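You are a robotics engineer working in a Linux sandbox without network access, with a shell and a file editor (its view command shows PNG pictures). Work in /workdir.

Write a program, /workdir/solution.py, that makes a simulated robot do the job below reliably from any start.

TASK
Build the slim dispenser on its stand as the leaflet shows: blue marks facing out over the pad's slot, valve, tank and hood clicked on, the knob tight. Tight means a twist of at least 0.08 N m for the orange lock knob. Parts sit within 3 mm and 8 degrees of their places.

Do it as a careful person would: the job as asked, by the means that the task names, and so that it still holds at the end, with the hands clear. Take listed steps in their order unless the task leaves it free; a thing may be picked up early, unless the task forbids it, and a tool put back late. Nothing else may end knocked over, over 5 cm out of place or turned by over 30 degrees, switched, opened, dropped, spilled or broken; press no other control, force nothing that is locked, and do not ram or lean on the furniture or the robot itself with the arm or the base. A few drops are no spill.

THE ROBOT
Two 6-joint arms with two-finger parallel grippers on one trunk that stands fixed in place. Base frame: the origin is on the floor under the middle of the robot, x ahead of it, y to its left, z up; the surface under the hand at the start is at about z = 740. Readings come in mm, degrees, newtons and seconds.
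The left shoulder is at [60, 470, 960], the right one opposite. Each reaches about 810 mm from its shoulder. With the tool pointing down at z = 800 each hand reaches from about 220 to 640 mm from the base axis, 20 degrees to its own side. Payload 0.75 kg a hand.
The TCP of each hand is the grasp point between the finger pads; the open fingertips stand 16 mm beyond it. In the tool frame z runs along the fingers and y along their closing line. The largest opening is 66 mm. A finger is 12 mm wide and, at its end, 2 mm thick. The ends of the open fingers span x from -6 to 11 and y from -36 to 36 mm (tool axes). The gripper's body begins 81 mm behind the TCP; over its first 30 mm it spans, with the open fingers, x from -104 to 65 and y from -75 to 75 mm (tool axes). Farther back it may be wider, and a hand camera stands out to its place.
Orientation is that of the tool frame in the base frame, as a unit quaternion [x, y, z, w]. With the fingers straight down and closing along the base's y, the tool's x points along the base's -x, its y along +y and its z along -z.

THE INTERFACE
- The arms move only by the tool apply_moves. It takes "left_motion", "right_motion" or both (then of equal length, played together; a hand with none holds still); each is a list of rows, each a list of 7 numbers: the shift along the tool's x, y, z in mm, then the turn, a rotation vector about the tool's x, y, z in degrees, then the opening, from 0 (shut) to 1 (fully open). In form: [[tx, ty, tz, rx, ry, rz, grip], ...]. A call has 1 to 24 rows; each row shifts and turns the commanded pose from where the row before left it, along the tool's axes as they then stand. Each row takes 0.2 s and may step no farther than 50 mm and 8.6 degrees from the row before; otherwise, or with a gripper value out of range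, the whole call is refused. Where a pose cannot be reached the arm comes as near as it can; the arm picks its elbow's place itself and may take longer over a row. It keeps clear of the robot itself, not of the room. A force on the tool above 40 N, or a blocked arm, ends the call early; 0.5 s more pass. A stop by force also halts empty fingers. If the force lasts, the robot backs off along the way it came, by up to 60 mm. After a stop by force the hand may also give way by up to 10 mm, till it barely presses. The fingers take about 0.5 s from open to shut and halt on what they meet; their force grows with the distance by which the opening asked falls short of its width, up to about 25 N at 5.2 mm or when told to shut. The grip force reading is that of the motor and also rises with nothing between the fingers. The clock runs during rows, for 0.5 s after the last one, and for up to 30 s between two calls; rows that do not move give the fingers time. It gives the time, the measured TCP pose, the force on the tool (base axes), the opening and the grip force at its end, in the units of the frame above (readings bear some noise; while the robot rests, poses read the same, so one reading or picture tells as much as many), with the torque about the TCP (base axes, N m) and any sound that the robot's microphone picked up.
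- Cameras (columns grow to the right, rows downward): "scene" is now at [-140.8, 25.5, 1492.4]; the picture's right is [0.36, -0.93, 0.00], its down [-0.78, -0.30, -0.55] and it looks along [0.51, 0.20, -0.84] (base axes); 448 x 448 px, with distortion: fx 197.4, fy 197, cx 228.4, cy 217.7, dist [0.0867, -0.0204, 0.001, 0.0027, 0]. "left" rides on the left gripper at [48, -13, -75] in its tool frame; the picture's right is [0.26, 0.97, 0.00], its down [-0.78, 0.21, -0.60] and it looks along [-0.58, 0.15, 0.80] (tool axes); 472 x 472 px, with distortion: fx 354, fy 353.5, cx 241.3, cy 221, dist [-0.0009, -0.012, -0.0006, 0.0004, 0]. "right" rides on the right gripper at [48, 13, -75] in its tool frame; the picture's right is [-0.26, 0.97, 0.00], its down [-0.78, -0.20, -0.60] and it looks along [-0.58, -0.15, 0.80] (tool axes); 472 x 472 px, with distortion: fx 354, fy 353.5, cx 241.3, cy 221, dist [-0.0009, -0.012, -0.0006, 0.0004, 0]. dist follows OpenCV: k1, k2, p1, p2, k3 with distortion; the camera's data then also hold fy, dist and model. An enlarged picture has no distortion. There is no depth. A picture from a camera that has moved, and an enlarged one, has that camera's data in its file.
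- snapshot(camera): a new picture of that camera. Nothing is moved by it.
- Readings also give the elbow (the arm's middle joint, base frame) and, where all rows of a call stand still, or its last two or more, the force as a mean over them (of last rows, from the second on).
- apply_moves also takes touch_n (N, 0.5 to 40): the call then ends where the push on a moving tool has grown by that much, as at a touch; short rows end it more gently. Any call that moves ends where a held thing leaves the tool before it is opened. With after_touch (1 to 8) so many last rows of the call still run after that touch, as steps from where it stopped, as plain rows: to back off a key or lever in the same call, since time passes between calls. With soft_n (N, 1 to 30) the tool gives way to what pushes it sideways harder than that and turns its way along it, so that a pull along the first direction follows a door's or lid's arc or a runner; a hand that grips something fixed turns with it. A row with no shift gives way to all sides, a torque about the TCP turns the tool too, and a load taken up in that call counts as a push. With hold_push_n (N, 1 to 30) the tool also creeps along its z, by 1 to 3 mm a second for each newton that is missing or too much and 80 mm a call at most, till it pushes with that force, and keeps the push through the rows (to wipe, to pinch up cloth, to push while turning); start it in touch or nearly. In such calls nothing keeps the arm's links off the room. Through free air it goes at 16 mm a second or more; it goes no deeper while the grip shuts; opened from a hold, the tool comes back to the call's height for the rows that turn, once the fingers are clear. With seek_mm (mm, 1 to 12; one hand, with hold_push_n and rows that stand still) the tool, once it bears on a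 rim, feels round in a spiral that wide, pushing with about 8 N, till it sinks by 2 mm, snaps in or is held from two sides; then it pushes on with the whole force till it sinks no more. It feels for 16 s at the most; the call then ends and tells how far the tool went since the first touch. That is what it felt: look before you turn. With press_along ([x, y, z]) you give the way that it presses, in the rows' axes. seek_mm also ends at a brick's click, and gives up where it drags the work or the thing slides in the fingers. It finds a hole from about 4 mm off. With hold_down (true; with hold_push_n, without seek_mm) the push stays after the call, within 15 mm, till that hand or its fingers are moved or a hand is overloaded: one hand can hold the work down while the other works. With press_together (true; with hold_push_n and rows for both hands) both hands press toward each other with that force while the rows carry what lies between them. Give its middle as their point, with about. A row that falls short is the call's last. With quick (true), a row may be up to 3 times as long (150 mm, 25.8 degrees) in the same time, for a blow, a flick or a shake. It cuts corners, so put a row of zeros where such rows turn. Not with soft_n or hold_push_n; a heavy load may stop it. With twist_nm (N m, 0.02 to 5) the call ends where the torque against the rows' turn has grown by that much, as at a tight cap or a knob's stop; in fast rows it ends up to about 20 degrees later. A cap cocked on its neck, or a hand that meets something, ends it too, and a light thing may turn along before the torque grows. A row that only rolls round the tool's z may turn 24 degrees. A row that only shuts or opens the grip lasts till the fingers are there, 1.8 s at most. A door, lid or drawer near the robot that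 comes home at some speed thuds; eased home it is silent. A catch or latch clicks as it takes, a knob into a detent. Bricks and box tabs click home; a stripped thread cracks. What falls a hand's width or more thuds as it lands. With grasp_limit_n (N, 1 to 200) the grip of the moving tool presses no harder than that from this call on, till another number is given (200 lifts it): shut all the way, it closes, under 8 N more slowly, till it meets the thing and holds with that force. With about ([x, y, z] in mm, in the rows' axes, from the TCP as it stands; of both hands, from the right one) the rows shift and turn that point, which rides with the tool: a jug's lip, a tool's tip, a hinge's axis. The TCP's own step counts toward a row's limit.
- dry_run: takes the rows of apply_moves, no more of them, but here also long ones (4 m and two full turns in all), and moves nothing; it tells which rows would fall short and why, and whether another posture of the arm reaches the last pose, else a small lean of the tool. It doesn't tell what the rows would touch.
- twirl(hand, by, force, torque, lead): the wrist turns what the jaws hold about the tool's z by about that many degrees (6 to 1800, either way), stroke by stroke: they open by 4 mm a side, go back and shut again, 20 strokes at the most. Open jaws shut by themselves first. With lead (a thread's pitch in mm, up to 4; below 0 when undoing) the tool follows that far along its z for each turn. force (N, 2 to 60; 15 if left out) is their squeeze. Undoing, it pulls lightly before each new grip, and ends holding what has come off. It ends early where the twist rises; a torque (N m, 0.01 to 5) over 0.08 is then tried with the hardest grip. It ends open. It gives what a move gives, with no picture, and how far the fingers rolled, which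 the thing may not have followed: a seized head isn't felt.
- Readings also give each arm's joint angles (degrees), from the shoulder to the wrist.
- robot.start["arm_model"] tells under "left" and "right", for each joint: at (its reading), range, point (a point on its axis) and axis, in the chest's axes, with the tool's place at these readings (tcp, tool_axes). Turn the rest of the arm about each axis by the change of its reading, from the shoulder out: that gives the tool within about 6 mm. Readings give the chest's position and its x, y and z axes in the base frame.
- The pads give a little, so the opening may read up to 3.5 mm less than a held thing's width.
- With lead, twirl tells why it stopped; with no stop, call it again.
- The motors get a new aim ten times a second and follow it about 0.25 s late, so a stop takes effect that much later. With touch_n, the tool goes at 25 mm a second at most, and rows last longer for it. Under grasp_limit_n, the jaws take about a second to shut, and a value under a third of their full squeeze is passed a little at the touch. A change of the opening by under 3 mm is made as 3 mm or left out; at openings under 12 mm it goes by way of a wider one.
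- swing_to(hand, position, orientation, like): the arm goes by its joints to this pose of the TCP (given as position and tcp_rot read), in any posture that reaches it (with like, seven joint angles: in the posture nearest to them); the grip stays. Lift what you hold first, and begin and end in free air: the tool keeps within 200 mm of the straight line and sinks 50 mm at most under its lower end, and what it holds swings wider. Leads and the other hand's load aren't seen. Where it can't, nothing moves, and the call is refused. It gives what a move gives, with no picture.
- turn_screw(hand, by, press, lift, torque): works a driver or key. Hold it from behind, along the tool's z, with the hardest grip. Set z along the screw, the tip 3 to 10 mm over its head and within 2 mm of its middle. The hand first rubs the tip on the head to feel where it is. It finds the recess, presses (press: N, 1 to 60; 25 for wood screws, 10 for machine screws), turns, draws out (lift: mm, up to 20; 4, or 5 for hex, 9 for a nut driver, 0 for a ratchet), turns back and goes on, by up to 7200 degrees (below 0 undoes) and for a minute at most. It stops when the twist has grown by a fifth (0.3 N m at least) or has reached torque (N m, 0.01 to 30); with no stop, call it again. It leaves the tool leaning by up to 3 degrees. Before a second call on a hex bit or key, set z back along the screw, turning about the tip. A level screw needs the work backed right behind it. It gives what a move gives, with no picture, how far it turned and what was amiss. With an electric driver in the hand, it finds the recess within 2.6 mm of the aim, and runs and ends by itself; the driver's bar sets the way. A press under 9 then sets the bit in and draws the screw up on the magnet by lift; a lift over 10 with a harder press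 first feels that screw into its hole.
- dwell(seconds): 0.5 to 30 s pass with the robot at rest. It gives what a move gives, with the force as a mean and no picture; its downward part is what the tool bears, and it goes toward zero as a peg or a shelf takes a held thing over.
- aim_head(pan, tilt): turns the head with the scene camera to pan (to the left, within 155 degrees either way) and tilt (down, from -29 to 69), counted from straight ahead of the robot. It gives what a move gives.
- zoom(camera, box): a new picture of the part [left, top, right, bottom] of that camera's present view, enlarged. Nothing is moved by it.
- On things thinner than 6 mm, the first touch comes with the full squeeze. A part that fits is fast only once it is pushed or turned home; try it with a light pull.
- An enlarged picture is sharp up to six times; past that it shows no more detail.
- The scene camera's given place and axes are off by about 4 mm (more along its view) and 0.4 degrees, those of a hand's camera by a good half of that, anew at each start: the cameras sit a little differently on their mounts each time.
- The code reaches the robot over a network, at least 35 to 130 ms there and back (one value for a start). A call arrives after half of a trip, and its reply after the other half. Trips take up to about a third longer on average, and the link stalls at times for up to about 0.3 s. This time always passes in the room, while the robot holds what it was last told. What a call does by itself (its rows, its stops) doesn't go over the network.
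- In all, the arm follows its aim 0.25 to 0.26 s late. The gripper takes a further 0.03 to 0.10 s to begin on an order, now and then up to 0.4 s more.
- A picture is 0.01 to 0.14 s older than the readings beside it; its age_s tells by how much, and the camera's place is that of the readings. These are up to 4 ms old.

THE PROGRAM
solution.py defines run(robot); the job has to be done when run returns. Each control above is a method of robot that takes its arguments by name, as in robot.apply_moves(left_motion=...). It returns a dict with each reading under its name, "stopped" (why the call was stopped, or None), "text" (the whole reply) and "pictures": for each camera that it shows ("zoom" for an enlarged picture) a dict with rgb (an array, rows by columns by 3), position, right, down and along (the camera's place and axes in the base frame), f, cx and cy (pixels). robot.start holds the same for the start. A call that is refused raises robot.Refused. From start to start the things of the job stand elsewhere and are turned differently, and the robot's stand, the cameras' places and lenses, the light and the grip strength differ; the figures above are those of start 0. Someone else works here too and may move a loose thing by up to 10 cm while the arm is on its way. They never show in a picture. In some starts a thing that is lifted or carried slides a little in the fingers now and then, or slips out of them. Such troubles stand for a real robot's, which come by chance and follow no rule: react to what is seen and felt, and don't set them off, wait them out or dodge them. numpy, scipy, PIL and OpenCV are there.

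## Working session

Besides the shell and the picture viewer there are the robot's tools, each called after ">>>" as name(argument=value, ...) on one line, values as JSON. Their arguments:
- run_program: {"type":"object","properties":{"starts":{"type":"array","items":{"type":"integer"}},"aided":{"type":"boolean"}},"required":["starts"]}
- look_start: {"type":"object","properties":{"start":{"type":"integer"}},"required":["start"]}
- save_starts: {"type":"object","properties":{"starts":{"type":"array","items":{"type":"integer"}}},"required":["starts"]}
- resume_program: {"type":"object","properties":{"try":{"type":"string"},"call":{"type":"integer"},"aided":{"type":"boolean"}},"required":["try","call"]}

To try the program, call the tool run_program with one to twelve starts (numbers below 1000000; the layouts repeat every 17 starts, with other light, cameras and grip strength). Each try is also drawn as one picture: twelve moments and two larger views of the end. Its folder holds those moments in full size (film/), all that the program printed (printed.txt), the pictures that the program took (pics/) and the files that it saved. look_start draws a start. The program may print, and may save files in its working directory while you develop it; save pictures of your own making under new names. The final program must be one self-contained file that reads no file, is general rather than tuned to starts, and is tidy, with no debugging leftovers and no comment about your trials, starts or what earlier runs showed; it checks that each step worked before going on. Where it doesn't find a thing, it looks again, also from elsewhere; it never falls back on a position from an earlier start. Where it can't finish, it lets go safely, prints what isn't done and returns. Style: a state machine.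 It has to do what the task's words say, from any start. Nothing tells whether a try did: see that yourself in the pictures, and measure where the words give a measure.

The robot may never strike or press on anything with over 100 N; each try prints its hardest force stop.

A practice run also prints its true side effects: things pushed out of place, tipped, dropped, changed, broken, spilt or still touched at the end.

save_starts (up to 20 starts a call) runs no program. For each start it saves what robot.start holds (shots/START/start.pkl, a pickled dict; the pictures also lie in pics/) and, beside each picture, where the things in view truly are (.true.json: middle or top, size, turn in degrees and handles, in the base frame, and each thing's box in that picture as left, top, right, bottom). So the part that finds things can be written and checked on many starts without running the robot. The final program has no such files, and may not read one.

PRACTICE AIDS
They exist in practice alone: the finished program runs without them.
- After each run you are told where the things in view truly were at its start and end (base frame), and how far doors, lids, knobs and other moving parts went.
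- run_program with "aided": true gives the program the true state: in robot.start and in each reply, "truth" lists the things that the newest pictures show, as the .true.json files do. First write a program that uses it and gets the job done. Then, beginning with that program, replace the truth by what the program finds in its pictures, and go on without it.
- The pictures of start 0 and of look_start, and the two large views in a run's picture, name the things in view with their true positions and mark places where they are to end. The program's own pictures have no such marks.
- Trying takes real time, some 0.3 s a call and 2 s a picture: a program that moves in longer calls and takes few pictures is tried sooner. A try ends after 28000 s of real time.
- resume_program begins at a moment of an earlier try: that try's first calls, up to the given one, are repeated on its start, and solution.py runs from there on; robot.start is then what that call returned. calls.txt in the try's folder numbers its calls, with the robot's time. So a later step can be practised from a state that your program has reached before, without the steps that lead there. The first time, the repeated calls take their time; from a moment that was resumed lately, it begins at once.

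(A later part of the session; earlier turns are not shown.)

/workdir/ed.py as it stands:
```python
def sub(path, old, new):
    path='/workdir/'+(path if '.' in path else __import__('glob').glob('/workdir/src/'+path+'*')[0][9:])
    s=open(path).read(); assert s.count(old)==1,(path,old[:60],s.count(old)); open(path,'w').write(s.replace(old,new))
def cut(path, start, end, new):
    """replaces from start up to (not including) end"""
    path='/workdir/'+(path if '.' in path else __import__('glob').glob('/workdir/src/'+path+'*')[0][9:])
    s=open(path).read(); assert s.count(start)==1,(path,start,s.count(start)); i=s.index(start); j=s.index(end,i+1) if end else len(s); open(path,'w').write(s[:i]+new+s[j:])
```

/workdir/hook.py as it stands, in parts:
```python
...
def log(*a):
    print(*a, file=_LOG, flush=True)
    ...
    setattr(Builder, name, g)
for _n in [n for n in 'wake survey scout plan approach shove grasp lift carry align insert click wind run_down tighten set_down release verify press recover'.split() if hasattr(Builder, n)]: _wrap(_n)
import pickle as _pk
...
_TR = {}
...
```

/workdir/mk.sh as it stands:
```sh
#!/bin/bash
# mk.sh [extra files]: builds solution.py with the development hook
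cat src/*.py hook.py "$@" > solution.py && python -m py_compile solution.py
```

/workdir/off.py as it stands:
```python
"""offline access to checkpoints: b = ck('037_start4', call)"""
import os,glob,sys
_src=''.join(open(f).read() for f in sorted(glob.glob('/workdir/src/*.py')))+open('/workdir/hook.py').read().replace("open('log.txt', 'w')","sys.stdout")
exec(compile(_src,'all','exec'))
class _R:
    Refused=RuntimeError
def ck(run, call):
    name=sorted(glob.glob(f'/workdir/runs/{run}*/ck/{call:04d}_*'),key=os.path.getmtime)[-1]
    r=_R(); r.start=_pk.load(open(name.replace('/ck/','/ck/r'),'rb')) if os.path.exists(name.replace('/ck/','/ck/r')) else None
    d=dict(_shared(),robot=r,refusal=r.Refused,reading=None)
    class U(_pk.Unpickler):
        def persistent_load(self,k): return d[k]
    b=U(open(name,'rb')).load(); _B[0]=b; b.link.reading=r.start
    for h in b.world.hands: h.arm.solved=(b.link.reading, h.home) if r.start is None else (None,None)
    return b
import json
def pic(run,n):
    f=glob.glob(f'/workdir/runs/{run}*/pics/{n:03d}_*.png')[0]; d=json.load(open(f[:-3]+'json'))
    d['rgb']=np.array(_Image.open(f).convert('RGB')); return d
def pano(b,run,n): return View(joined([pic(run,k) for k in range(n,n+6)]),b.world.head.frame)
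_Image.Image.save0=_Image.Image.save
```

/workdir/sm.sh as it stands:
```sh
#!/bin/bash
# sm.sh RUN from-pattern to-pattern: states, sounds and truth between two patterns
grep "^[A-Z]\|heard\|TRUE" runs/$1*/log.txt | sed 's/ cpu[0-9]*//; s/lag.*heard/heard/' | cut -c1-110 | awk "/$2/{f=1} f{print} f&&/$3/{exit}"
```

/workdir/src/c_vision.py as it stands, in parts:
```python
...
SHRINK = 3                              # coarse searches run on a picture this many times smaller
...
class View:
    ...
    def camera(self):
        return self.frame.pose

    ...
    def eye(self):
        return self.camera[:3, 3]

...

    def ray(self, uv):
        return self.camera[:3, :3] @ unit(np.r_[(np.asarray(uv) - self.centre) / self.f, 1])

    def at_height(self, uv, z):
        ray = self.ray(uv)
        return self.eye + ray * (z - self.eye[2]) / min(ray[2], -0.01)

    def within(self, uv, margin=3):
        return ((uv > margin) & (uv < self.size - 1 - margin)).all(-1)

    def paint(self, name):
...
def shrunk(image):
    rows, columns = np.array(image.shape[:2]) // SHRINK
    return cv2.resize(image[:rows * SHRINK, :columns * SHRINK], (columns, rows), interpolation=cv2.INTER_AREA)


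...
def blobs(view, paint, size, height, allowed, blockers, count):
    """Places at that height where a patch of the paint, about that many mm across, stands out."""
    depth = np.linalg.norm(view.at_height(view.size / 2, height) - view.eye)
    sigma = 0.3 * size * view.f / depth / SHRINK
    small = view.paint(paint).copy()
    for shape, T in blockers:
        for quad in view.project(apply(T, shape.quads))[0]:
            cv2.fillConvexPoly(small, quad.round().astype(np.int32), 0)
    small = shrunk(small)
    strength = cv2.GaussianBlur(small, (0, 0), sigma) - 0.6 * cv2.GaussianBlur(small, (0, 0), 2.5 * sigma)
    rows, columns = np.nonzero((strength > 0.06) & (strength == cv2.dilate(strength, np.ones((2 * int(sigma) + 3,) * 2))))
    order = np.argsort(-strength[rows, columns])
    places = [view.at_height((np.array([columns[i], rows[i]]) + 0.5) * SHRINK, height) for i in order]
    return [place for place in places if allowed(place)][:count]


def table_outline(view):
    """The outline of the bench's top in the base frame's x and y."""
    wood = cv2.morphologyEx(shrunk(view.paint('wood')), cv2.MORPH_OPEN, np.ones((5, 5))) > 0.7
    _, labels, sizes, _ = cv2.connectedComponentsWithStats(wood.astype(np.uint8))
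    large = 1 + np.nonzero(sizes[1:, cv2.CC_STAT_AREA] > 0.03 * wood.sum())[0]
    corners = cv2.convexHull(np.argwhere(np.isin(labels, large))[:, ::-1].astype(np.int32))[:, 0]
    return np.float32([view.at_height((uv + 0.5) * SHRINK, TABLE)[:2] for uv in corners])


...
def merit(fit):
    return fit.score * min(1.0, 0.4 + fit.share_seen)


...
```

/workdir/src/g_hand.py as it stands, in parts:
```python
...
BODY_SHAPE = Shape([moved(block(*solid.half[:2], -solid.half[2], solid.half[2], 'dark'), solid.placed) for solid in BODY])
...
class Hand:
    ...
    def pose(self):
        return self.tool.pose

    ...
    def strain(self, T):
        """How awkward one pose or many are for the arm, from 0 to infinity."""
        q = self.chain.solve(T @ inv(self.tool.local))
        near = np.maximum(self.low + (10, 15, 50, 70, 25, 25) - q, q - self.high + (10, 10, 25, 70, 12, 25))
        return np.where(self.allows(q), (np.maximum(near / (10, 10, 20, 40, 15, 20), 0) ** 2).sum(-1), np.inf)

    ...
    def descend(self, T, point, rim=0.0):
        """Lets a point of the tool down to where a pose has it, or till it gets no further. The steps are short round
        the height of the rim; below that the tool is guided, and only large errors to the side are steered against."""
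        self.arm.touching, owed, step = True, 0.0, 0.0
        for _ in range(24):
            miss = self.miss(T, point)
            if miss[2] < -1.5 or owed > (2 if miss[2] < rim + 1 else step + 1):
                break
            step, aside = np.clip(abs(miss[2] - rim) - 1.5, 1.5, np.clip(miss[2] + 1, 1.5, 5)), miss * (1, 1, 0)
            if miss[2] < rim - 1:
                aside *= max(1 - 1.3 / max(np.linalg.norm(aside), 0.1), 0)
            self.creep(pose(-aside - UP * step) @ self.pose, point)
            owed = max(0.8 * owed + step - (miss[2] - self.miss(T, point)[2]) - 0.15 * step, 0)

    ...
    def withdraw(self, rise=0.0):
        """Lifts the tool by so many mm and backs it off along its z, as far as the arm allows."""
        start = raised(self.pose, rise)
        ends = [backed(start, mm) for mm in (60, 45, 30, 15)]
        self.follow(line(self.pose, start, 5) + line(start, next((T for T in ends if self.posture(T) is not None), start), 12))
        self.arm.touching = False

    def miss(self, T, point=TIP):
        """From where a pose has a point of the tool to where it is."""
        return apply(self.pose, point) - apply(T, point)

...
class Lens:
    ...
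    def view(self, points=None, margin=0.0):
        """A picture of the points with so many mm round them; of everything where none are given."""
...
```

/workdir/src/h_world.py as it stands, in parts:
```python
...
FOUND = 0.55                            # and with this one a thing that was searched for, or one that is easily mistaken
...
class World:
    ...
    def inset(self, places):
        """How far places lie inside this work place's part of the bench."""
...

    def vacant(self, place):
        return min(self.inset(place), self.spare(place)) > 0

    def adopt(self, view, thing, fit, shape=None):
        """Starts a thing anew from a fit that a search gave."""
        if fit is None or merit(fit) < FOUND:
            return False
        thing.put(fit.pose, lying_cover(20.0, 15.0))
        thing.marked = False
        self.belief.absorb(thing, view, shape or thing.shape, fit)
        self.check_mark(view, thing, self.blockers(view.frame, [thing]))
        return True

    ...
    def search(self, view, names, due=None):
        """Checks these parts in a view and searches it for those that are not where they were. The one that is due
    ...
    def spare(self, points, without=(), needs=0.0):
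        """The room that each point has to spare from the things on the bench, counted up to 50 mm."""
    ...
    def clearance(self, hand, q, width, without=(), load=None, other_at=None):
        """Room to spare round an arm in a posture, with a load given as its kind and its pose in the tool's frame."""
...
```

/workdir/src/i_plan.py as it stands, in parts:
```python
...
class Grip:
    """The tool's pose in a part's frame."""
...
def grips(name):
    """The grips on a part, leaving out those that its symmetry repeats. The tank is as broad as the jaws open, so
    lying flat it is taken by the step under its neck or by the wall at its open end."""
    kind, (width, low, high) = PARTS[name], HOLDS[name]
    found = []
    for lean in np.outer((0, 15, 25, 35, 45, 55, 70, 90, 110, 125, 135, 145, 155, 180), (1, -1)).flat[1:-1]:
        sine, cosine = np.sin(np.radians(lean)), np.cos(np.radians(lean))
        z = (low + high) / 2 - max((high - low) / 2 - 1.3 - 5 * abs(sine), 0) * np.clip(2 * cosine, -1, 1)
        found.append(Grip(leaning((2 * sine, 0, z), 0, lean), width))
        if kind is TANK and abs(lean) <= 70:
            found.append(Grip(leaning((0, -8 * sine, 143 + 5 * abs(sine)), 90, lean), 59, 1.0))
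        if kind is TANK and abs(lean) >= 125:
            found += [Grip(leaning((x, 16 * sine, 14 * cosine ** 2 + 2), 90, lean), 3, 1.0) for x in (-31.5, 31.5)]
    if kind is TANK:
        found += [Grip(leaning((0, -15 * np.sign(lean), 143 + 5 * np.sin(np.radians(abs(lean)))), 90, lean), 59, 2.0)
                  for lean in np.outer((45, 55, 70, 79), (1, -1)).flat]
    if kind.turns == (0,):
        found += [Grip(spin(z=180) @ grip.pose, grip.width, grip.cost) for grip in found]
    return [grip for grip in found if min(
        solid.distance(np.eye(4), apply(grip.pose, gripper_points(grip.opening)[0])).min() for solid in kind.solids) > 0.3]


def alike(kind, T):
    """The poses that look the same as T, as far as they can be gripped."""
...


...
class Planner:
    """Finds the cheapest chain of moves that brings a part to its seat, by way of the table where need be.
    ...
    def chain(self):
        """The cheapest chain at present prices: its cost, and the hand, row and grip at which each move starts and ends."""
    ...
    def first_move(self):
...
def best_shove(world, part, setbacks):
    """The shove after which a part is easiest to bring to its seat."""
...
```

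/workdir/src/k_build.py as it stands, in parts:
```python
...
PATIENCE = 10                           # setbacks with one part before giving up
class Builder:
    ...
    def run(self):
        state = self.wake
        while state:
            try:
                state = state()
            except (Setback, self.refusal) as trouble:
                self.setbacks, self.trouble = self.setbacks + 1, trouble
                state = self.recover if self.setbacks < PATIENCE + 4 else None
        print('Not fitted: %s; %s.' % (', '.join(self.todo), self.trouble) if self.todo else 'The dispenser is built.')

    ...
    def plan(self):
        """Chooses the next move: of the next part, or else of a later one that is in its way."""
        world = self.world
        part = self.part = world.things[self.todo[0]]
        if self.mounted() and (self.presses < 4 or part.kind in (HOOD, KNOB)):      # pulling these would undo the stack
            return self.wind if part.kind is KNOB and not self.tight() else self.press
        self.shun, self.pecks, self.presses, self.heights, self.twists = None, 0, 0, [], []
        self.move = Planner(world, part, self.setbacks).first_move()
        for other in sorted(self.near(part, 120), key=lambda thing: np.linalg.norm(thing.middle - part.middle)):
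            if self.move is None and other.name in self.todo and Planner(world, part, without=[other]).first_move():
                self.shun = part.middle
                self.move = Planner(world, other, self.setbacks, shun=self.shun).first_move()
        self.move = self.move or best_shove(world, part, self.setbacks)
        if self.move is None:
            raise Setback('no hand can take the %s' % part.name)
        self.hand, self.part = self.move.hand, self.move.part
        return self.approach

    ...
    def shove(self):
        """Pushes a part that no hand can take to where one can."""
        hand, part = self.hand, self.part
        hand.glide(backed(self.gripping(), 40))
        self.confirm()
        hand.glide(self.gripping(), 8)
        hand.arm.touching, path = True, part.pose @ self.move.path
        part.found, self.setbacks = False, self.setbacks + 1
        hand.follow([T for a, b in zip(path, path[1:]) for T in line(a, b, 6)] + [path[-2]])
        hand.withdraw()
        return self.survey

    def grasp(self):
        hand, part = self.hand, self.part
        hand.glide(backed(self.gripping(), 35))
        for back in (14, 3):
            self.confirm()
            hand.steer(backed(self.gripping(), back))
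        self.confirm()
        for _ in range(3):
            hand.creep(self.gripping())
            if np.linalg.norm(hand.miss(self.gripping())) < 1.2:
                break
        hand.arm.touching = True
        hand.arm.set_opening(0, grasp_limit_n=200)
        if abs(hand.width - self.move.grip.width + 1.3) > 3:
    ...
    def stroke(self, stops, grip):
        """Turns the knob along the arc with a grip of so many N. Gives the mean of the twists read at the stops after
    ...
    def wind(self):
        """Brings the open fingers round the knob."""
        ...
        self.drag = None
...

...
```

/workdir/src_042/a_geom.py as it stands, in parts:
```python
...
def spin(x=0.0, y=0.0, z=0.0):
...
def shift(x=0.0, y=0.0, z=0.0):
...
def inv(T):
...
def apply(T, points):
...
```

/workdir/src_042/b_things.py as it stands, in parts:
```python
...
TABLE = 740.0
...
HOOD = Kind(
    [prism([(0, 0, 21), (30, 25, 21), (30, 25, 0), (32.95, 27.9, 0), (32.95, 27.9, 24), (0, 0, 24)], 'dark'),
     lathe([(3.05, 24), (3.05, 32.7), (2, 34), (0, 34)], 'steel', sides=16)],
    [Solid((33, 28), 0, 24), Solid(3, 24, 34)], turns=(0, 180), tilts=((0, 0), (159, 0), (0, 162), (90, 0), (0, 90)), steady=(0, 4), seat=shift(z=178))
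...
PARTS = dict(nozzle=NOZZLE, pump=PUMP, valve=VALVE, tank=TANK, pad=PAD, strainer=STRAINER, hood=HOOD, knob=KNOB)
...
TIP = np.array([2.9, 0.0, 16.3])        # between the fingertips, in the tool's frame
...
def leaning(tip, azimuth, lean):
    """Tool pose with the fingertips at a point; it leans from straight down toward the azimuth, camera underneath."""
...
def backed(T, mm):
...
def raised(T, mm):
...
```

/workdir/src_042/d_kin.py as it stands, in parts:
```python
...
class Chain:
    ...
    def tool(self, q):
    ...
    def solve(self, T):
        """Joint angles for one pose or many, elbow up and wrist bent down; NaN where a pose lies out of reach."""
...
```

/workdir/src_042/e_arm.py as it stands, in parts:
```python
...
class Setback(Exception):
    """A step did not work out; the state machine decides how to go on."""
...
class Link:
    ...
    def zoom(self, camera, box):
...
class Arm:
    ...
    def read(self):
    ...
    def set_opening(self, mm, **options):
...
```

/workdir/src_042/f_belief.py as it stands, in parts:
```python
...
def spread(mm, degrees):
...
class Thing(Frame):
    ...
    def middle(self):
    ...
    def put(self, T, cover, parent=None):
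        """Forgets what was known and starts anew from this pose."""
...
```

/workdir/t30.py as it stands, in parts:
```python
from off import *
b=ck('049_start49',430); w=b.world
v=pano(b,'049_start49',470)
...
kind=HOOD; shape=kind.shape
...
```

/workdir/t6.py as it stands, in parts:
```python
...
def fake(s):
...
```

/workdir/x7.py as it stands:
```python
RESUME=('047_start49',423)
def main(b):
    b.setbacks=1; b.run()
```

```bash
cd /workdir && python - <<'E'
from ed import *
cut('c','    def ray(self, uv):','    def within(','''    def ray(self, uv):
        aside = (np.asarray(uv) - self.centre) / self.f
        ray = aside @ self.camera[:3, :2].T + self.camera[:3, 2]
        return ray / np.linalg.norm(ray, axis=-1, keepdims=True)

    def at_height(self, uv, z):
        ray = self.ray(uv)
        return self.eye + ray * (z - self.eye[2]) / np.minimum(ray[..., 2:], -0.01)

''')
cut('c','    small = shrunk(small)\n    strength','def table_outline','''    small = shrunk(small)

    def beneath(where):
        return view.at_height((np.argwhere(where)[:, ::-1] + 0.5) * SHRINK, height)

    small[small > 0] *= allowed(beneath(small > 0))
    strength = cv2.GaussianBlur(small, (0, 0), sigma) - 0.6 * cv2.GaussianBlur(small, (0, 0), 2.5 * sigma)
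    peaks = (strength > 0.06) & (strength == cv2.dilate(strength, np.ones((2 * int(sigma) + 3,) * 2)))
    return beneath(peaks)[np.argsort(-strength[peaks])[:count]]


''')
sub('c',"return np.float32([view.at_height((uv + 0.5) * SHRINK, TABLE)[:2] for uv in corners])","return view.at_height((corners + 0.5) * SHRINK, TABLE)[:, :2]")
sub('h',"""    def vacant(self, place):
        return min(self.inset(place), self.spare(place)) > 0""","""    def vacant(self, places):
        return np.minimum(self.inset(places), self.spare(places)) > 0""")
sub('h',"""        \"\"\"Starts a thing anew from a fit that a search gave.\"\"\"
        if fit is None or merit(fit) < FOUND:""","""        \"\"\"Starts a thing anew from a fit that a search gave. A shadow can pass for the hood, so that must fit well.\"\"\"
        if fit is None or merit(fit) < FOUND + 0.1 * (thing.kind is HOOD):""")
sub('k',"""        if self.move is None:
            raise Setback('no hand can take""","""        if self.move is None:
            part.found = False
            raise Setback('no hand can take""")
E
sed -i "s/^_Image.fromarray.*//; s/^print('all'.*//" t30.py; time python t30.py; ls *.py shots | head -80 | tr '\n' ' '
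```

```text
[749.8 318.9 755.1]
[285.7 392.5 755.1]
[643.6 401.9 755.1]
[279.6  25.1 755.1]
[420.8 391.  755.1]
[400.  135.2 755.1]
[ 287.4 -267.8  755.1]
[ 486.3 -240.7  755.1]
[336.9 -56.9 755.1]
[383.1 450.5 755.1]
[ 292.  -215.7  755.1]
[538.5 -44.6 755.1]
0.9058926664859532 [741.  322.5 757. ]
0.34089613 [641.5 434.4 757. ]
0.3040826 [263.5  28.3 757. ]
0.27916703 [278.7 428.3 757. ]
0.2032345 [404.7 421.8 757. ]
0.18941252 [431.8  92.3 757. ]
0.8928120492341758 0.8928120492341758 1.0 1.0 [740.9 322.5 757. ] 108.12700828708921
None
dev.py e1.py ed.py ex1.py ex2.py ex3.py ex4.py ex5.py ex6.py exlib.py hook.py hp.py hs.py lib0.py m_finger.py m_finger2.py m_pad.py m_parts.py m_stand.py mont.py off.py pk.py plot.py pz.py solution.py surv.py t.py t2.py t20.py t21.py t22.py t23.py t24.py t25.py t26.py t27.py t28.py t29.py t3.py t30.py t4.py t5.py t6.py t7.py t8.py t9.py vs.py x1.py x2.py x3.py x4.py x5.py x6.py x7.py x8.py  shots: 0 1 10 11 12 13 14 15 16 2 3 4 5 6 7 8 9 
real	0m2.522s
user	0m2.479s
sys	0m0.395s
```

```bash
cd /workdir && cat src/d_kin.py | head -75; cat > t31.py <<'E'
from off import *
b=ck('049_start49',430); w=b.world
th=w.things['hood']; th.put(shift(741,322.5,740)@spin(z=108.1),spread(1,1))
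h=w.hands[0]; print(h.chain.limits.T, h.low, h.high)
for T0 in alike(HOOD,th.pose):
  for g in grips('hood'):
    T=T0@g.pose
    lean=np.degrees(np.arccos(-T[2,2]))*(1 if T[2,0]<0.01 else -1)
    if abs(lean)>75: continue
    q=h.chain.solve(T@inv(h.tool.local))
    body=(T[2,:3]@BODY_SHAPE.points.T).min()+T[2,3]-TABLE
    if np.isnan(q).any(): continue
    print(round(lean),q,round(body),[round(float(h.strain(P)),1) for P in (T,backed(T,80),raised(T,35))],round(w.clearance(h,q,66,[th]),1))
E
python t31.py
```

```text
# --------------------------------------------------------------------------- arm kinematics

TURNING = [0, 1, 3, 4, 5, 6]        # the joints that move, out of the seven that are read


class Chain:
    """Six turning joints with a ball wrist, in the base frame."""

    def __init__(self, model, chest):
        self.at = np.array(model['at'], float)[TURNING]
        self.limits = np.array(model['range'], float)[TURNING]
        self.points = apply(chest, np.array(model['point'], float)[TURNING])
        self.axes = np.array([unit(chest[:3, :3] @ a) for a in np.array(model['axis'], float)[TURNING]])
        u, _, vt = np.linalg.svd(np.array(model['tool_axes'], float).T)
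        self.home = chest @ pose(model['tcp'], u @ vt)
        self.shoulder, elbow, wrist = self.points[1], self.points[2], self.points[4]
        self.upper, self.lower = np.linalg.norm(elbow - self.shoulder), np.linalg.norm(wrist - elbow)
        self.wrist = apply(inv(self.home), wrist)
        self.bend = angle(elbow - self.shoulder, wrist - elbow)
        self.rise = 90 - angle(elbow - self.shoulder, UP)
        self.azimuth = heading(wrist - self.shoulder)
        self.forearm = np.c_[self.axes[3], self.axes[2], np.cross(self.axes[3], self.axes[2])]
        self.outward = np.sign(self.axes[3] @ (wrist - elbow))

    def links(self, q):
        """How each link has moved from its place in the model."""
        T, moves = np.eye(4), []
        for point, axis, change in zip(self.points, self.axes, q - self.at):
            R = turn(axis * change)
            T = T @ pose(point - R @ point, R)
            moves.append(T)
        return moves

    def tool(self, q):
        return self.links(q)[-1] @ self.home

    def jacobian(self, q):
        """Shift (mm) and turn (degrees) of the tool per degree of each joint."""
        moves = self.links(q)
        tcp = (moves[-1] @ self.home)[:3, 3]
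        axes = np.array([T[:3, :3] @ a for T, a in zip(moves, self.axes)])
        points = np.array([apply(T, p) for T, p in zip(moves, self.points)])
        return np.r_[np.radians(np.cross(axes, tcp - points)).T, axes.T]

    def solve(self, T):
        """Joint angles for one pose or many, elbow up and wrist bent down; NaN where a pose lies out of reach."""
        R = T[..., :3, :3]
        reach = R @ self.wrist + T[..., :3, 3] - self.shoulder
        far = np.linalg.norm(reach, axis=-1)
        far = np.where((120 < far) & (far < self.upper + self.lower - 0.5), far, np.nan)
        bend = np.degrees(np.arccos((far ** 2 - self.upper ** 2 - self.lower ** 2) / (2 * self.upper * self.lower)))
        rise = np.degrees(np.arcsin(reach[..., 2] / far)
                          + np.arccos((far ** 2 + self.upper ** 2 - self.lower ** 2) / (2 * far * self.upper)))
        waist = wrap(heading(reach) - self.azimuth) * np.sign(self.axes[0, 2])
        shoulder, elbow = self.rise - rise, bend - self.bend
        arm = turns_about(self.axes[0], waist) @ turns_about(self.axes[1], shoulder + elbow)
        along, out, side = np.moveaxis((R[..., None, :, 2] @ arm @ self.forearm)[..., 0, :] * self.outward, -1, 0)
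        roll = np.degrees(np.arctan2(out, -side)) - self.at[3]
        pitch = np.degrees(np.arccos(np.clip(along, -1, 1))) - self.at[4]
        bent = arm @ turns_about(self.axes[3], roll) @ turns_about(self.axes[4], pitch)
        x, turned = self.home[:3, 0], (R[..., None, :, 0] @ bent)[..., 0, :]
        twist = wrap(self.at[5] + np.degrees(np.arctan2(turned @ np.cross(self.axes[5], x), turned @ x))) - self.at[5]
        return self.at + np.stack([waist, shoulder, elbow, roll, pitch, twist], -1)


def chest_of(reading):
    return pose(reading['chest position'], np.array(reading['chest axes'], float).T)


def tool_of(reading, side):
    return pose(reading[side + '_position'], Rotation.from_quat(reading[side + '_tcp_rot']).as_matrix())
[[-175. -104.    2. -175. -105. -175.]
 [ 175.   70.  178.  175.  126.  175.]] [-170.  -99.   20. -170.   14. -170.] [170.  65. 173. 170. 121. 170.]
```

```bash
cd /workdir && cat t6.py; grep -l "not where it was" runs/0[2-4]*/log.txt | tr '\n' ' '; echo; grep -h "SETBACK the .* not where it was" runs/0[2-4]*/log.txt | sort | uniq -c; ls runs | wc -l
```

```text
exec(open('t4.py').read().split('for s in map')[0])
def fake(s):
    w=World(FR(R[17+s%17])); tr=truth(s)
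    for h in w.hands: h.arm.solved=(w.link.reading,h.home)
    for k,T in tr.items(): w.things[k].put(T,spread(1,1))
    w.things['neighbour'].put(w.stand.pose,spread(0,0),w.stand)
    x,y=w.stand.pose[:2,3]; w.outline=np.float32([(x-230,y-345),(x+330,y-345),(x+330,y+800),(x-230,y+800)])
    return w
def wl(T): return round(angle(T[:3,2],-UP)*(1 if T[2,0]<.01 else -1))
def show(pl,m):
    if m is None: return 'NONE'
    c,st=pl.solved()
    return f'{c:.1f} '+'+'.join(f"{'lr'[a[0]]}{pl.grips[a[2]].width:.0f}({wl(pl.rows[a[1]]@pl.grips[a[2]].pose)},{wl(pl.rows[b[1]]@pl.grips[a[2]].pose)})" for a,b in zip(st[::2],st[1::2]))
if __name__=='__main__':
  print({k:len(grips(k)) for k in PARTS})
  for s in map(int,sys.argv[1:]) if sys.argv[1:] else range(17):
    w=fake(s); t=time.time(); out=[]
    for k in PARTS:
        p=w.things[k]; pl=Planner(w,p); m=pl.first_move()
        if m is None or m.cost>3 or k=='tank': out.append(k[:4]+' '+show(pl,m))
        p.put(w.stand.pose@p.kind.seat,spread(1,1))
    print(s,f'{time.time()-t:.0f}s',*out,sep=' | ',flush=True)
runs/020_start4/log.txt runs/022_start4/log.txt runs/022_start9/log.txt runs/032_start9/log.txt runs/037_start9/log.txt runs/038_start9/log.txt runs/041_start2/log.txt runs/042_start6/log.txt runs/043_start8/log.txt runs/045_start8/log.txt runs/046_start38/log.txt runs/047_start47/log.txt runs/047_start49/log.txt runs/047_start50/log.txt runs/049_start49/log.txt 
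      4 SETBACK the hood is not where it was
      1 SETBACK the knob is not where it was
      3 SETBACK the nozzle is not where it was
      1 SETBACK the pad is not where it was
      2 SETBACK the strainer is not where it was
      8 SETBACK the tank is not where it was
80
```

```bash
cd /workdir && cat > t32.py <<'E'
import sys
args=sys.argv[1:]; sys.argv=sys.argv[:1]
exec(open('t6.py').read().split("if __name__")[0])
only=args[0].split(',')
for s in map(int,args[1:]):
    w=fake(s); t=time.time(); out=[]
    for k in PARTS:
        p=w.things[k]; T0=p.pose
        if k in only:
            res=''
            for a in range(0,360,45):
                T=shift(90*np.cos(np.radians(a)),90*np.sin(np.radians(a)))@T0
                pts=apply(T,p.kind.surface)
                if w.spare(pts,[p]).min()<3 or w.inset(pts).min()<0: res+='.'; continue
                p.put(T,spread(1,1))
                m=Planner(w,p).first_move()
                if m is None:
                    m=best_shove(w,p,0); res+='S' if m else f'X{p.middle[:2].round()}'
                else: res+='+' if m.seats else 'r'
            out.append(k[:4]+' '+res)
        p.put(w.stand.pose@p.kind.seat,spread(1,1))
    print(s,f'{time.time()-t:.0f}s',*out,sep=' | ',flush=True)
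E
(python t32.py nozzle,tank,strainer,hood,knob 0 1 2 3 4 5 6 7 8 > mc1.txt 2>&1 &  python t32.py nozzle,tank,strainer,hood,knob 9 10 11 12 13 14 15 16 > mc2.txt 2>&1; wait); cat mc1.txt mc2.txt
```

```text
0 | 15s | nozz .....++. | tank rr.r.r.. | stra .+++.++. | hood .++++S.. | knob ..+++.X[500.  67.].
1 | 12s | nozz ..+...++ | tank ..rrr..r | stra ....++.. | hood .rrrrrr. | knob ++++.+++
2 | 7s | nozz ...+++.+ | tank ...r.... | stra ....+.+. | hood +X[641. 421.].+++.S | knob .++++++.
3 | 4s | nozz ..+.++++ | tank ......r. | stra +.++++.+ | hood +r++++++ | knob +++...++
4 | 10s | nozz ++.++... | tank rrrr.... | stra ...+.+.. | hood ..++.++. | knob ..+++...
5 | 8s | nozz ++...+++ | tank ..r...+. | stra X[791. 288.]++++... | hood r....rrr | knob .+++++..
6 | 9s | nozz .+....++ | tank rr...... | stra ..X[500. 105.].+.+. | hood ++++++.. | knob ..++++.+
7 | 8s | nozz rX[519. -21.]+..+rr | tank ..r..+.. | stra +++++++. | hood ++++..++ | knob +++...++
8 | 1s | nozz +.++.+++ | tank ........ | stra +++++++. | hood ..+..... | knob ++++++.+
9 | 1s | nozz +..+..+. | tank ..+..... | stra ..+...+. | hood .+++.+.. | knob ++++++++
10 | 18s | nozz ...X[278.  46.]++.+ | tank ..r..... | stra .+.++++. | hood ++.+S+++ | knob +++++++.
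11 | 21s | nozz ..+.+.+. | tank .r+...+. | stra ...++... | hood rSrrrr.. | knob ++++++.+
12 | 1s | nozz +.+.++.+ | tank ........ | stra +++...++ | hood +++...++ | knob ++++++++
13 | 12s | nozz +.++.+++ | tank .rrr.... | stra ++.+.+++ | hood rrr...++ | knob .++++..X[560. -19.]
14 | 1s | nozz ...++++. | tank ........ | stra ++++++++ | hood ++.+++.. | knob ++++++++
15 | 6s | nozz .+.++.++ | tank ........ | stra +.++++++ | hood X[753. 275.]X[727. 339.]S++... | knob ++++++++
16 | 6s | nozz ..+..... | tank ..r..... | stra ++++++++ | hood X[677. 337.]S.+++.. | knob ++++++..
```

```bash
cd /workdir && python - <<'E'
from ed import *
sub('i','''    lying flat it is taken by the step under its neck or by the wall at its open end."""''','''    lying flat it is taken by the step under its neck or by the wall at its open end. Where the hood's sides are out
    of reach, its stud will do."""''')
sub('i','''            found += [Grip(leaning((x, 16 * sine, 14 * cosine ** 2 + 2), 90, lean), 3, 1.0) for x in (-31.5, 31.5)]
''','''            found += [Grip(leaning((x, 16 * sine, 14 * cosine ** 2 + 2), 90, lean), 3, 1.0) for x in (-31.5, 31.5)]
        if kind is HOOD and 25 <= lean <= 55:
            found += [Grip(spin(z=a) @ leaning((4 * sine, 0, 25.3 + 5 * sine), 0, lean), 6, 5.0) for a in range(0, 180, 20)]
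''')
E
python t30.py | tail -1;  python t32.py hood 0 2 11 15 16; ./mk.sh x7.py
```

```text
(np.float64(12.901122060248241), 'left', np.True_, np.float64(45.003296198748735))
0 | 3s | hood .+++++..
2 | 4s | hood ++.+++.+
11 | 12s | hood rrrrrr..
15 | 6s | hood r++++...
16 | 4s | hood ++.+++..
```

>>> resume_program(try="047_start49", call=423, aided=true)

```text
start 49: the program ran to its end; ended at 1077 s after 361 calls; force stops 0; side effects: none; picture: runs/050_start49/film.png
truly, at the start (base frame, mm): white nozzle middle [420.0, -96.0, 760.0], turned 105.0 degrees; blue pump middle [375.0, -150.0, 784.0], turned -90.0 degrees; grey push pad middle [485.0, -105.0, 775.0], turned -90.0 degrees; yellow strainer middle [370.0, 196.0, 758.0], turned -91.0 degrees; red valve middle [375.0, -200.0, 776.0], turned -90.0 degrees; dispenser tank body middle [332.0, 41.0, 768.0], turned 60.0 degrees; tank hood middle [663.0, 275.0, 757.0], turned 18.0 degrees; orange lock knob middle [453.0, 245.0, 747.0], turned -69.0 degrees; dispenser leaflet middle [668.0, -1.0, 873.0], turned -86.0 degrees
truly, at the end (base frame, mm): grey push pad middle [429.0, 40.0, 807.0], turned -90.0 degrees; dispenser tank body middle [470.0, 40.0, 852.0], turned -91.0 degrees; tank hood middle [470.0, 40.0, 935.0], turned -91.0 degrees; orange lock knob middle [470.0, 40.0, 950.0], turned 3.0 degrees; blue cartridge middle [450.0, 520.0, 772.0], turned -90.0 degrees; chrome push cap middle [490.0, 690.0, 861.0], turned -90.0 degrees
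truly, parts that move: light switch rocker turns from -7 (shut) to 7 (open) degrees: 7 at the start, 7 to 7 on the way, 7 at the end
The dispenser is built.
snaps 4 pops 1 unheard 0 twists [0.11, 0.12, 0.09, 0.13] strokes 21 4
```

```bash
cd /workdir && ./sm.sh 050 "^APPROACH hood" "^APPROACH knob" | head -50; grep "hood s=" runs/050*/log.txt | cut -c1-190 | head -24
```

```text
APPROACH hood left 6 45 12.9 seat #430
GRASP #433
   TRUE  hood(740, 329, 757, 0)
LIFT #442
   TRUE  hood(739, 330, 787, 0)
CARRY #444
   TRUE  hood(476, 48, 982, 1)
ALIGN hood left 5.5 45 0.4 seat #449
   TRUE  hood(476, 47, 981, 1)
   TRUE  hood(470, 38, 975, 0)
   TRUE  hood(468, 39, 955, 0)
   TRUE  hood(468, 38, 951, 0)
   TRUE  hood(469, 38, 948, 0)
   TRUE  hood(469, 40, 944, 0)
INSERT hood [0.7 8.8 0.1] 2 0 #468
   TRUE  hood(470, 40, 936, 0)
CLICK hood [0.7 1.7 0.5] 2 0 #479
  t544 l4 at[470.9  46.6 958.6] heard: snap 
RELEASE hood [0.8 0.4 0.7] 3 0 #482
VERIFY hood [0.8 0.4 0.7] 3 0 #484
   TRUE  hood(470, 40, 935, 0)
SURVEY #486
PLAN #494
APPROACH knob left 26.6 35 0.1 seat #494
      2 True hood s=0.64 p=0.98 v=0.89 d=[-0.3 -1.   2.2  0.6 -2.9 -0.1]  at[738.2 321.9 757. ]
      3 True hood s=0.76 p=0.96 v=0.95 d=[ 1.1  0.5  1.3 -0.4  2.3  0.3]  at[739.8 321.8 757.1]
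      4 True hood s=0.72 p=0.95 v=0.85 d=[ 1.4 -0.4  1.3 -0.3  0.6  0.1]  at[741.1 321.5 757.1]
      5 True hood s=0.71 p=0.94 v=0.83 d=[ 0.4  0.1  0.2 -0.3  0.4 -0.2]  at[741.4 321.5 757.1]
      6 True hood s=0.72 p=0.98 v=0.73 d=[ 0.7  1.  -0.3 -0.3  0.3 -0.1]  at[742.  322.3 756.8] inhand[0.2 0.1 0.7] [0.6 0.7 0. ]
      7 True hood s=0.73 p=0.96 v=0.74 d=[ 0.  -0.  -0.  -0.  -0.1  0.1]  at[741.1 323.8 787. ] inhand[0.2 0.1 0.7] [ 0.5  0.6 -0.1]
      8 True hood s=0.72 p=1.00 v=0.73 d=[ 0.   0.1 -0.1 -0.5  0.3  0.1]  seat[ 5.   7.5 47. ] [1.  0.6 1.8] inhand[ 0.2  0.  -0.1] [ 0.1 -0.6 -0.2]
      9 True hood s=0.73 p=1.00 v=0.73 d=[-0.  -0.  -0.   0.  -0.1  0. ]  seat[ 5.   7.5 46.9] [1.  0.5 1.8] inhand[ 0.2  0.  -0.1] [ 0.  -0.5 -0.2]
      10 True hood s=0.72 p=1.00 v=0.72 d=[-0.   0.  -0.   0.   0.   0.1]  seat[ 4.8  6.5 46.6] [0.9 0.5 1.7] inhand[ 0.2  0.  -0.1] [-0.  -0.5 -0.2]
      11 True hood s=0.74 p=1.00 v=0.79 d=[1.9 1.4 0.6 0.6 0.  0.2]  seat[ 6.5  7.9 47.3] [1.4 0.5 1.9] inhand[ 0.3  0.  -0.1] [-0.  -0.5 -0.2]
      12 True hood s=0.74 p=1.00 v=0.72 d=[-0.   0.1  0.   0.   0.  -0. ]  seat[ 1.6 -1.6 40.2] [-0.1 -0.2  0.7] inhand[ 0.3  0.  -0.1] [ 0.  -0.5 -0.2]
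      13 True hood s=0.75 p=1.00 v=0.82 d=[ 0.1  0.3  0.6  0.1  0.1 -0. ]  seat[ 1.5 -1.8 40.3] [ 0.  -0.   0.6] inhand[ 0.3  0.  -0.1] [ 0.  -0.5 -0.2]
      14 True hood s=0.74 p=1.00 v=0.73 d=[ 0.   0.   0.  -0.   0.1  0. ]  seat[-0.6 -0.7 20.9] [0.2 0.2 0.4] inhand[ 0.3  0.  -0.1] [ 0.  -0.5 -0.2]
      15 True hood s=0.75 p=1.00 v=0.83 d=[-0.  -0.1 -0.3 -0.   0.2  0.3]  seat[-1.  -0.9 20.6] [0.3 0.2 0.5] inhand[ 0.3  0.  -0.1] [ 0.  -0.5 -0.2]
      16 True hood s=0.75 p=1.00 v=0.73 d=[ 0.   0.   0.  -0.   0.   0.3]  seat[-1.4 -1.5 17. ] [ 0.1  0.  -0. ] inhand[ 0.3  0.  -0.1] [-0.  -0.5 -0.3]
      17 True hood s=0.69 p=1.00 v=0.84 d=[ 0.1 -0.2 -0.6 -0.1  0.1  0.4]  seat[-1.4 -1.8 16.7] [0.2 0.  0.1] inhand[ 0.3  0.  -0.1] [-0.  -0.5 -0.3]
      18 True hood s=0.73 p=1.00 v=0.73 d=[ 0.   0.   0.  -0.  -0.   0.2]  seat[-0.4 -2.3 13.6] [ 0.2 -0.   0.3] inhand[ 0.3  0.  -0.1] [-0.1 -0.5 -0.3]
      19 True hood s=0.72 p=1.00 v=0.83 d=[ 0.3  0.2  0.2 -0.2  0.   0.3]  seat[-0.3 -2.3 13.7] [ 0.2 -0.   0.3] inhand[ 0.3  0.  -0.1] [-0.1 -0.5 -0.3]
      20 True hood s=0.74 p=1.00 v=0.73 d=[ 0.  -0.  -0.  -0.  -0.   0.2]  seat[-0.7 -1.   9.9] [0.1 0.1 0.5] inhand[ 0.3  0.  -0.1] [-0.1 -0.5 -0.3]
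      21 True hood s=0.74 p=1.00 v=0.83 d=[-0.   0.6 -0.1 -0.   0.1  0.1]  seat[-0.8 -0.7  9.9] [0.1 0.1 0.5] inhand[ 0.3  0.  -0.1] [-0.1 -0.5 -0.3]
      22 True hood s=0.72 p=1.00 v=0.72 d=[0.  0.2 0.1 0.7 0.1 0.2]  seat[ 1.  -0.3  1.6] [0.2 0.4 1. ] inhand[ 0.2  0.1 -0.2] [-0.1  0.2 -0.6]
      23 True hood s=0.75 p=1.00 v=0.73 d=[-0.  0.  0.  0. -0.  0.]  seat[ 1.  -0.3  1.6] [0.2 0.4 1. ] inhand[ 0.2  0.1 -0.2] [-0.2  0.2 -0.6]
      24 True hood s=0.69 p=1.00 v=0.83 d=[-0.1 -0.2  0.3 -0.1  0.1 -0.1]  seat[ 1.  -0.4  1.7] [0.1 0.4 1. ] inhand[ 0.2  0.1 -0.2] [-0.1  0.2 -0.6]
      25 True hood s=0.82 p=1.00 v=0.73 d=[-0.5  0.5 -0.8 -0.2  0.6  0.4]  seat[ 0.5  0.4 -0.2] [0.4 0.1 1.1]
```

```bash
cd /workdir && python - <<'E'
from ed import *
sub('k',"""                state = self.recover if self.setbacks < PATIENCE + 4 else None
""","""                state = self.recover if self.setbacks < PATIENCE + 4 else self.let_go if state != self.let_go else None
""")
sub('k',"""                hand.withdraw()
        return self.survey


def run""","""                hand.withdraw()
        return self.survey

    def let_go(self):
        \"\"\"The last resort: lowers a part that is still in the fingers till it bears on something, and lets go.\"\"\"
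        for hand in self.world.hands:
            part, hand.held = hand.held, None
            if part:
                hand.descend(raised(hand.pose, TABLE - apply(part.pose, part.shape.points)[:, 2].min()), TIP)
            if hand.arm.touching:
                hand.arm.set_opening(hand.width + 14)
                hand.withdraw()
        return None


def run""")
sub('g',"for _ in range(24):\n            miss = self.miss(T, point)","for _ in range(20 + int(self.miss(T, point)[2] / 5)):\n            miss = self.miss(T, point)")
E
sed -i "s/verify press recover'/verify press recover let_go'/" hook.py
for r in 050_start49 047_start47 047_start50; do echo == $r; awk '/^TIGHTEN/{f=1} f' runs/$r/log.txt | grep "^[A-Z]\|TRUE\|heard\| M" | sed 's/ cpu[0-9]*//; s/at\[.*F\[/F[/' | cut -c1-100 | head -44; done
```

```text
== 050_start49
TIGHTEN [0.8 0.1 0.6] None [] #724
  t1004 l19 F[-3.3  2.8 -1. ] w41.8 M-0.03   
   TRUE  knob(470, 40, 952, 0, 14)
  t1005 l1 F[-1.3  1.5 -0.7] w41.8 M-0.07   
  t1006 l1 F[-1.4  1.7 -1. ] w41.8 M-0.07   
  t1007 l5 F[ 2.5 -2.9  0.4] w41.8 M0.03   
  t1008 l2 F[-3.2  1.8  0. ] w41.8 M0.01   
  t1009 l2 F[-3.   2.4 -0.7] w41.8 M0.04   
  t1010 l1 F[-2.3  1.9 -0.5] w41.8 M0.05   
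TIGHTEN [1.  0.2 0.3] 0.03026120172804189 [] #732
  t1013 l10 F[-1.7  3.   0.3] w41.8 M-0.04   
  t1014 l1 F[-1.9  3.3  0.4] w41.8 M-0.01   
  t1015 l1 F[-3.   2.7  0.1] w41.8 M0.00   
  t1016 l1 F[-1.4  1.8 -0.4] w26.4 M-0.01 {'grasp_limit_n': 9.0}  
  t1018 l5 F[ 1.3 -3.2  0.2] w26.6 M0.18   
  t1019 l2 F[-3.3  1.8  0.3] w26.6 M0.12   
  t1020 l2 F[-3.2  1.   1.3] w26.2 M0.10   
  t1021 l1 F[-3.2  2.8 -0.8] w42.1 M0.00   
TIGHTEN [0.9 0.1 0.3] 0.03026120172804189 [0.11] #741
  t1024 l10 F[-2.4  3.6 -0.3] w42.1 M-0.04   
   TRUE  knob(470, 40, 951, 0, 9)
  t1026 l1 F[0.1 1.3 0.6] w26.6 M0.02 {'grasp_limit_n': np.float64(10.5)}  
  t1028 l5 F[ 1.9 -2.   0.1] w26.2 M0.13   
  t1029 l2 F[-2.1  0.2 -0.6] w26.6 M0.18   
  t1030 l2 F[-3.1  2.1  0.4] w26.6 M0.12   
  t1031 l1 F[-1.1  0.1  1. ] w42.4 M0.05   
TIGHTEN [0.9 0.1 0.4] 0.03026120172804189 [0.12] #748
  t1033 l10 F[-2.   3.  -1.5] w42.4 M-0.03   
   TRUE  knob(470, 40, 951, 0, 3)
  t1034 l1 F[-1.6  2.   0.2] w42.4 M0.00   
  t1035 l1 F[0.3 2.4 0.4] w42.4 M-0.06   
  t1037 l1 F[-0.1  1.4  0.7] w26.4 M0.01 {'grasp_limit_n': np.float64(12.0)}  
  t1040 l5 F[ 2.4 -3.1  1. ] w26.2 M0.05   
  t1041 l2 F[-3.   3.   0.9] w26.6 M0.18   
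  t1042 l2 F[-3.7  2.9  1.1] w26.6 M0.11   
  t1043 l1 F[0.6 0.1 0.2] w42.4 M0.00   
TIGHTEN [1.5 0.1 0.4] 0.03026120172804189 [0.09] #757
  t1046 l10 F[-2.1  3.   0.3] w42.4 M-0.02   
  t1047 l1 F[-1.   2.2 -0.9] w42.4 M0.01   
  t1048 l1 F[-2.1  2.4 -0.7] w42.4 M0.03   
  t1049 l1 F[ 0.  -0.1  0.1] w26.4 M0.04 {'grasp_limit_n': np.float64(13.5)}  
  t1051 l5 F[ 2.1 -3.2  1.4] w26.2 M0.13   
  t1052 l2 F[-2.9  1.4  1.2] w26.4 M0.17   
  t1053 l2 F[-2.6  2.4  0.3] w26.4 M0.17   
== 047_start47
TIGHTEN [1.1 0.8 0.7] None [] #757
  t1041 r20 F[-3.7 -2.3 -0.4] w42.3 M-0.05   
   TRUE  knob(470, -60, 952, 0, 168)
  t1042 r1 F[-1.4 -1.2 -0.1] w42.3 M-0.07   
  t1043 r1 F[-1.6 -0.2  0. ] w42.3 M-0.02   
  t1045 r5 F[4.4 2.9 0.4] w42.3 M0.05   
  t1046 r2 F[-2.7 -4.  -0.7] w42.3 M0.02   
  t1047 r2 F[-2.8 -2.8 -0.4] w42.3 M0.02   
  t1048 r1 F[-2.9 -3.3 -0.3] w42.3 M0.03   
TIGHTEN [0.8 0.6 0.7] 0.03221832683309802 [] #765
  t1050 r10 F[-3.7 -2.3 -1.1] w42.3 M-0.03   
  t1052 r1 F[-2.9 -1.4  0.2] w26.4 M-0.03 {'grasp_limit_n': 9.0}  
  t1054 r5 F[ 3.5  2.6 -0.6] w26.7 M0.14   
  t1055 r2 F[-3.6 -2.5 -0.5] w26.5 M0.09   
  t1056 r2 F[-3.2 -4.1 -0.1] w26.4 M0.21   
  t1057 r1 F[-1.2 -2.7  0. ] w42.3 M0.04   
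TIGHTEN [0.7 0.4 0.7] 0.03221832683309802 [0.12] #772
  t1060 r10 F[-2.  -1.4  0. ] w42.3 M-0.03   
   TRUE  knob(470, -60, 951, 0, 159)
  t1061 r1 F[2.4 2.5 0. ] w42.3 M0.02   
  t1062 r1 F[ 2.3  3.4 -1.3] w42.3 M-0.01   
  t1064 r1 F[-0.2  1.  -0.3] w26.5 M0.02 {'grasp_limit_n': np.float64(10.5)}  
  t1065 r5 F[3.7 3.5 0.7] w26.5 M0.16   
  t1066 r2 F[-3.3 -2.5  0.8] w26.5 M0.13   
  t1068 r2 F[-2.4 -4.   1.3] w26.2 M0.16   
  t1069 r1 F[-1.2 -3.3  0.1] w42.2 M0.02   
  t1070 r6 F[ 1.5  0.6 -0.7] w42.2 M-0.02   
VERIFY knob [1.5 1.3 0.9] 3 1 #782
PRESS knob [0.7 1.8 0.4] 3 1 #783
  t1085 r4 F[-2.2 -0.1 19.8] w39.1    heard: snap 
VERIFY knob [1.3 1.6 1.1] 4 1 #798
   TRUE  body(470, -60, 852, 0) hood(470, -60, 935, 0) knob(470, -60, 950, 0, 159)
SURVEY #799
== 047_start50
TIGHTEN [1.1 0.5 1.3] None [] #661
  t925 l17 F[-4.   3.6 -1.3] w41.7 M-0.02   
   TRUE  knob(470, 40, 952, 0, -122)
  t926 l1 F[-4.   3.2 -0.7] w41.7 M0.02   
  t927 l1 F[-2.7  2.8 -0.1] w41.7 M0.05   
  t929 l5 F[-3.5  2.9 -1.1] w41.7 M0.03   
  t930 l2 F[-3.5  2.9 -1.2] w41.7 M0.05   
  t931 l2 F[-4.6  3.1 -1.7] w41.7 M0.03   
  t932 l1 F[-4.2  2.9 -0.7] w41.7 M0.03   
TIGHTEN [1.2 0.6 1. ] 0.03519853632195854 [] #669
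  t934 l10 F[-3.3  3.2 -1.7] w41.7 M-0.02   
  t936 l1 F[-2.8  4.2  0. ] w26.6 M-0.05 {'grasp_limit_n': 9.0}  
  t938 l5 F[-3.9  3.6 -0.1] w26.3 M0.12   
  t939 l2 F[-3.7  3.6 -0.3] w26.6 M0.14   
  t940 l2 F[-3.3  2.7  0.1] w26.6 M0.10   
  t941 l1 F[-1.   1.5  0.5] w42.3 M0.00   
TIGHTEN [1.6 1.  0.7] 0.03519853632195854 [0.09] #676
  t944 l10 F[-4.   5.4 -0.3] w42.3 M0.00   
   TRUE  knob(470, 40, 951, 0, -125)
  t944 l1 F[-2.2  3.5 -0.5] w42.3 M0.00   
  t945 l1 F[-2.   3.2 -1.5] w42.3 M-0.02   
  t947 l1 F[ 0.5 -0.2  0.2] w26.3 M0.08 {'grasp_limit_n': np.float64(10.5)}  
  t949 l5 F[-3.2  3.3 -0.8] w26.0 M0.15   
  t950 l2 F[-4.1  3.4  0.6] w26.3 M0.15   
  t951 l2 F[-3.5  2.9  1.1] w26.6 M0.12   
  t952 l1 F[-2.5  2.6 -0.5] w41.4 M0.01   
TIGHTEN [1.8 1.2 0.7] 0.03519853632195854 [0.11] #685
  t954 l10 F[-2.8  3.8 -0.8] w41.4 M-0.04   
   TRUE  knob(470, 40, 951, 0, -131)
  t956 l1 F[ 0.2  0.4 -0.6] w41.4 M-0.06   
  t956 l1 F[ 0.5 -0.3 -0.6] w41.4 M-0.04   
  t958 l1 F[ 1.9 -1.3  0.7] w26.0 M0.04 {'grasp_limit_n': np.float64(12.0)}  
  t960 l5 F[-2.6  2.8 -0.3] w26.3 M0.09   
  t961 l2 F[-2.9  3.6  1.1] w26.3 M0.16   
  t962 l2 F[-3.9  3.4  0.9] w26.6 M0.11   
  t963 l1 F[-2.   2.7  0.1] w42.3 M0.06   
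TIGHTEN [1.8 1.2 0.7] 0.03519853632195854 [0.09] #694
  t966 l10 F[-2.6  4.  -1.5] w42.3 M-0.02   
  t967 l1 F[-2.6  3.9  0.3] w42.3 M-0.03   
  t968 l1 F[-1.   1.5  0.1] w25.8 M0.07 {'grasp_limit_n': np.float64(13.5)}  
  t970 l5 F[-3.2  3.2  0.1] w26.0 M0.13   
  t971 l2 F[-2.9  3.1 -0.1] w26.3 M0.23   
  t972 l2 F[-3.2  3.1  0.6] w26.3 M0.12   
  t973 l1 F[ 0.7 -1.2  1.5] w42.3 M-0.02   
```

```bash
cd /workdir && cat > tw.py <<'E'
import re,glob,sys,numpy as np,collections
rows=collections.defaultdict(list); drags=[]
for f in sorted(sum([glob.glob(f'runs/{r}*/log.txt') for r in sys.argv[1:]],[])):
    L=open(f).read().split('\n'); grip=None; seq=[]; yaw=None; yaws=[]
    for l in L:
        if l.startswith('TIGHTEN'):
            m=re.search(r'\] (\S+) \[(.*?)\]',l)
            if m and m.group(2) and grip: rows[grip].append(float(m.group(2))); seq.append(f'{grip:g}:{m.group(2)}')
            if m and m.group(1)!='None' and not m.group(2): drags.append(float(m.group(1)))
            grip=None; tight=True
        elif l[:1].isupper(): tight=False
        m=re.search(r"grasp_limit_n': (?:np.float64\()?([\d.]+)",l)
        if m and float(m.group(1))>5 and float(m.group(1))<50: grip=float(m.group(1))
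        m=re.search(r'knob\((\d+), (-?\d+), (95\d), \d+, (-?\d+)\)',l)
        if m and tight: seq.append(f'<{m.group(4)}>')
    if seq: print(f[5:-8],' '.join(seq[-12:]))
for g in sorted(rows): v=np.array(rows[g]); v=v[v>0.055]; print(g,len(v),v.mean().round(3),v.std().round(3))
print(np.round(drags,3))
E
python tw.py 04 05 2>&1 | cut -c1-170
```

```text
040_start1 <-39> 9:0.1 <-57> 10.5:0.12 <-56> 12:0.08
040_start7 <25> 9:0.06 <21> 10.5:0.11 <18> 12:0.07 13.5:0.09 <16> 15:0.11 <12>
041_start2 9:0.11 <104> 10.5:0.11 12:0.1 <102> 13.5:0.1 <100>
041_start3 9:0.09 <110> 10.5:0.04 <110> 10.5:0.08 <110> 12:0.1 13.5:0.11
041_start5 <54> 9:0.14 <39>
042_start0 9:0.09 <-103> 10.5:0.12 <-109>
042_start6 9:0.1 <153> 10.5:0.1 12:0.13
045_start8 <-28> 9:0.07 <-37> 10.5:0.02 <-42> 10.5:0.11 <-43> 12:0.12
046_start38 <-101> 9:0.11 <-114>
046_start44 9:0.13 <-82>
046_start45 <-68> 9:0.09 <-71> 10.5:0.11 <-75> 12:0.14 <-80>
046_start46 9:0.11 <-67> 10.5:0.11 <-71> 12:0.14
047_start47 <168> 9:0.12 <159>
047_start48 <-176> 9:0.06 <-177> 10.5:0.07 <177> 12:0.07 <176> 13.5:0.11 <170>
047_start50 <-122> 9:0.09 <-125> 10.5:0.11 <-131> 12:0.09 13.5:0.13 15:0.09
050_start49 <14> 9:0.11 <9> 10.5:0.12 <3> 12:0.09
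9.0 16 0.099 0.022
10.5 12 0.106 0.015
12.0 11 0.103 0.025
13.5 5 0.108 0.013
15.0 2 0.1 0.01
[0.046 0.045 0.029 0.023 0.028 0.035 0.057 0.037 0.02  0.026 0.037 0.023
 0.032 0.059 0.035 0.03 ]
```

```bash
cd /workdir && cat > x7.py <<'E'
RESUME=('050_start49',732)
def main(b):
    b.now='tighten'
    stops = np.unique(np.clip(len(b.arc) // 2 + np.array([-5, -1, 0, 1, 2, 3, 4]), 0, len(b.arc) - 1))
    for g in (0,4,6,9,9,12,12,15,15,18,18,22,22,30,30,0):
        t=b.stroke(stops,g); b.world.link.zoom('scene',[200,180,260,240])
        print(g, t and round(t,3), _TR.get('knob'), _TR.get('body'), b.link.snaps, b.link.pops)
        if t is None: b.wind()
E
./mk.sh x7.py
```

```text
(no output)
```

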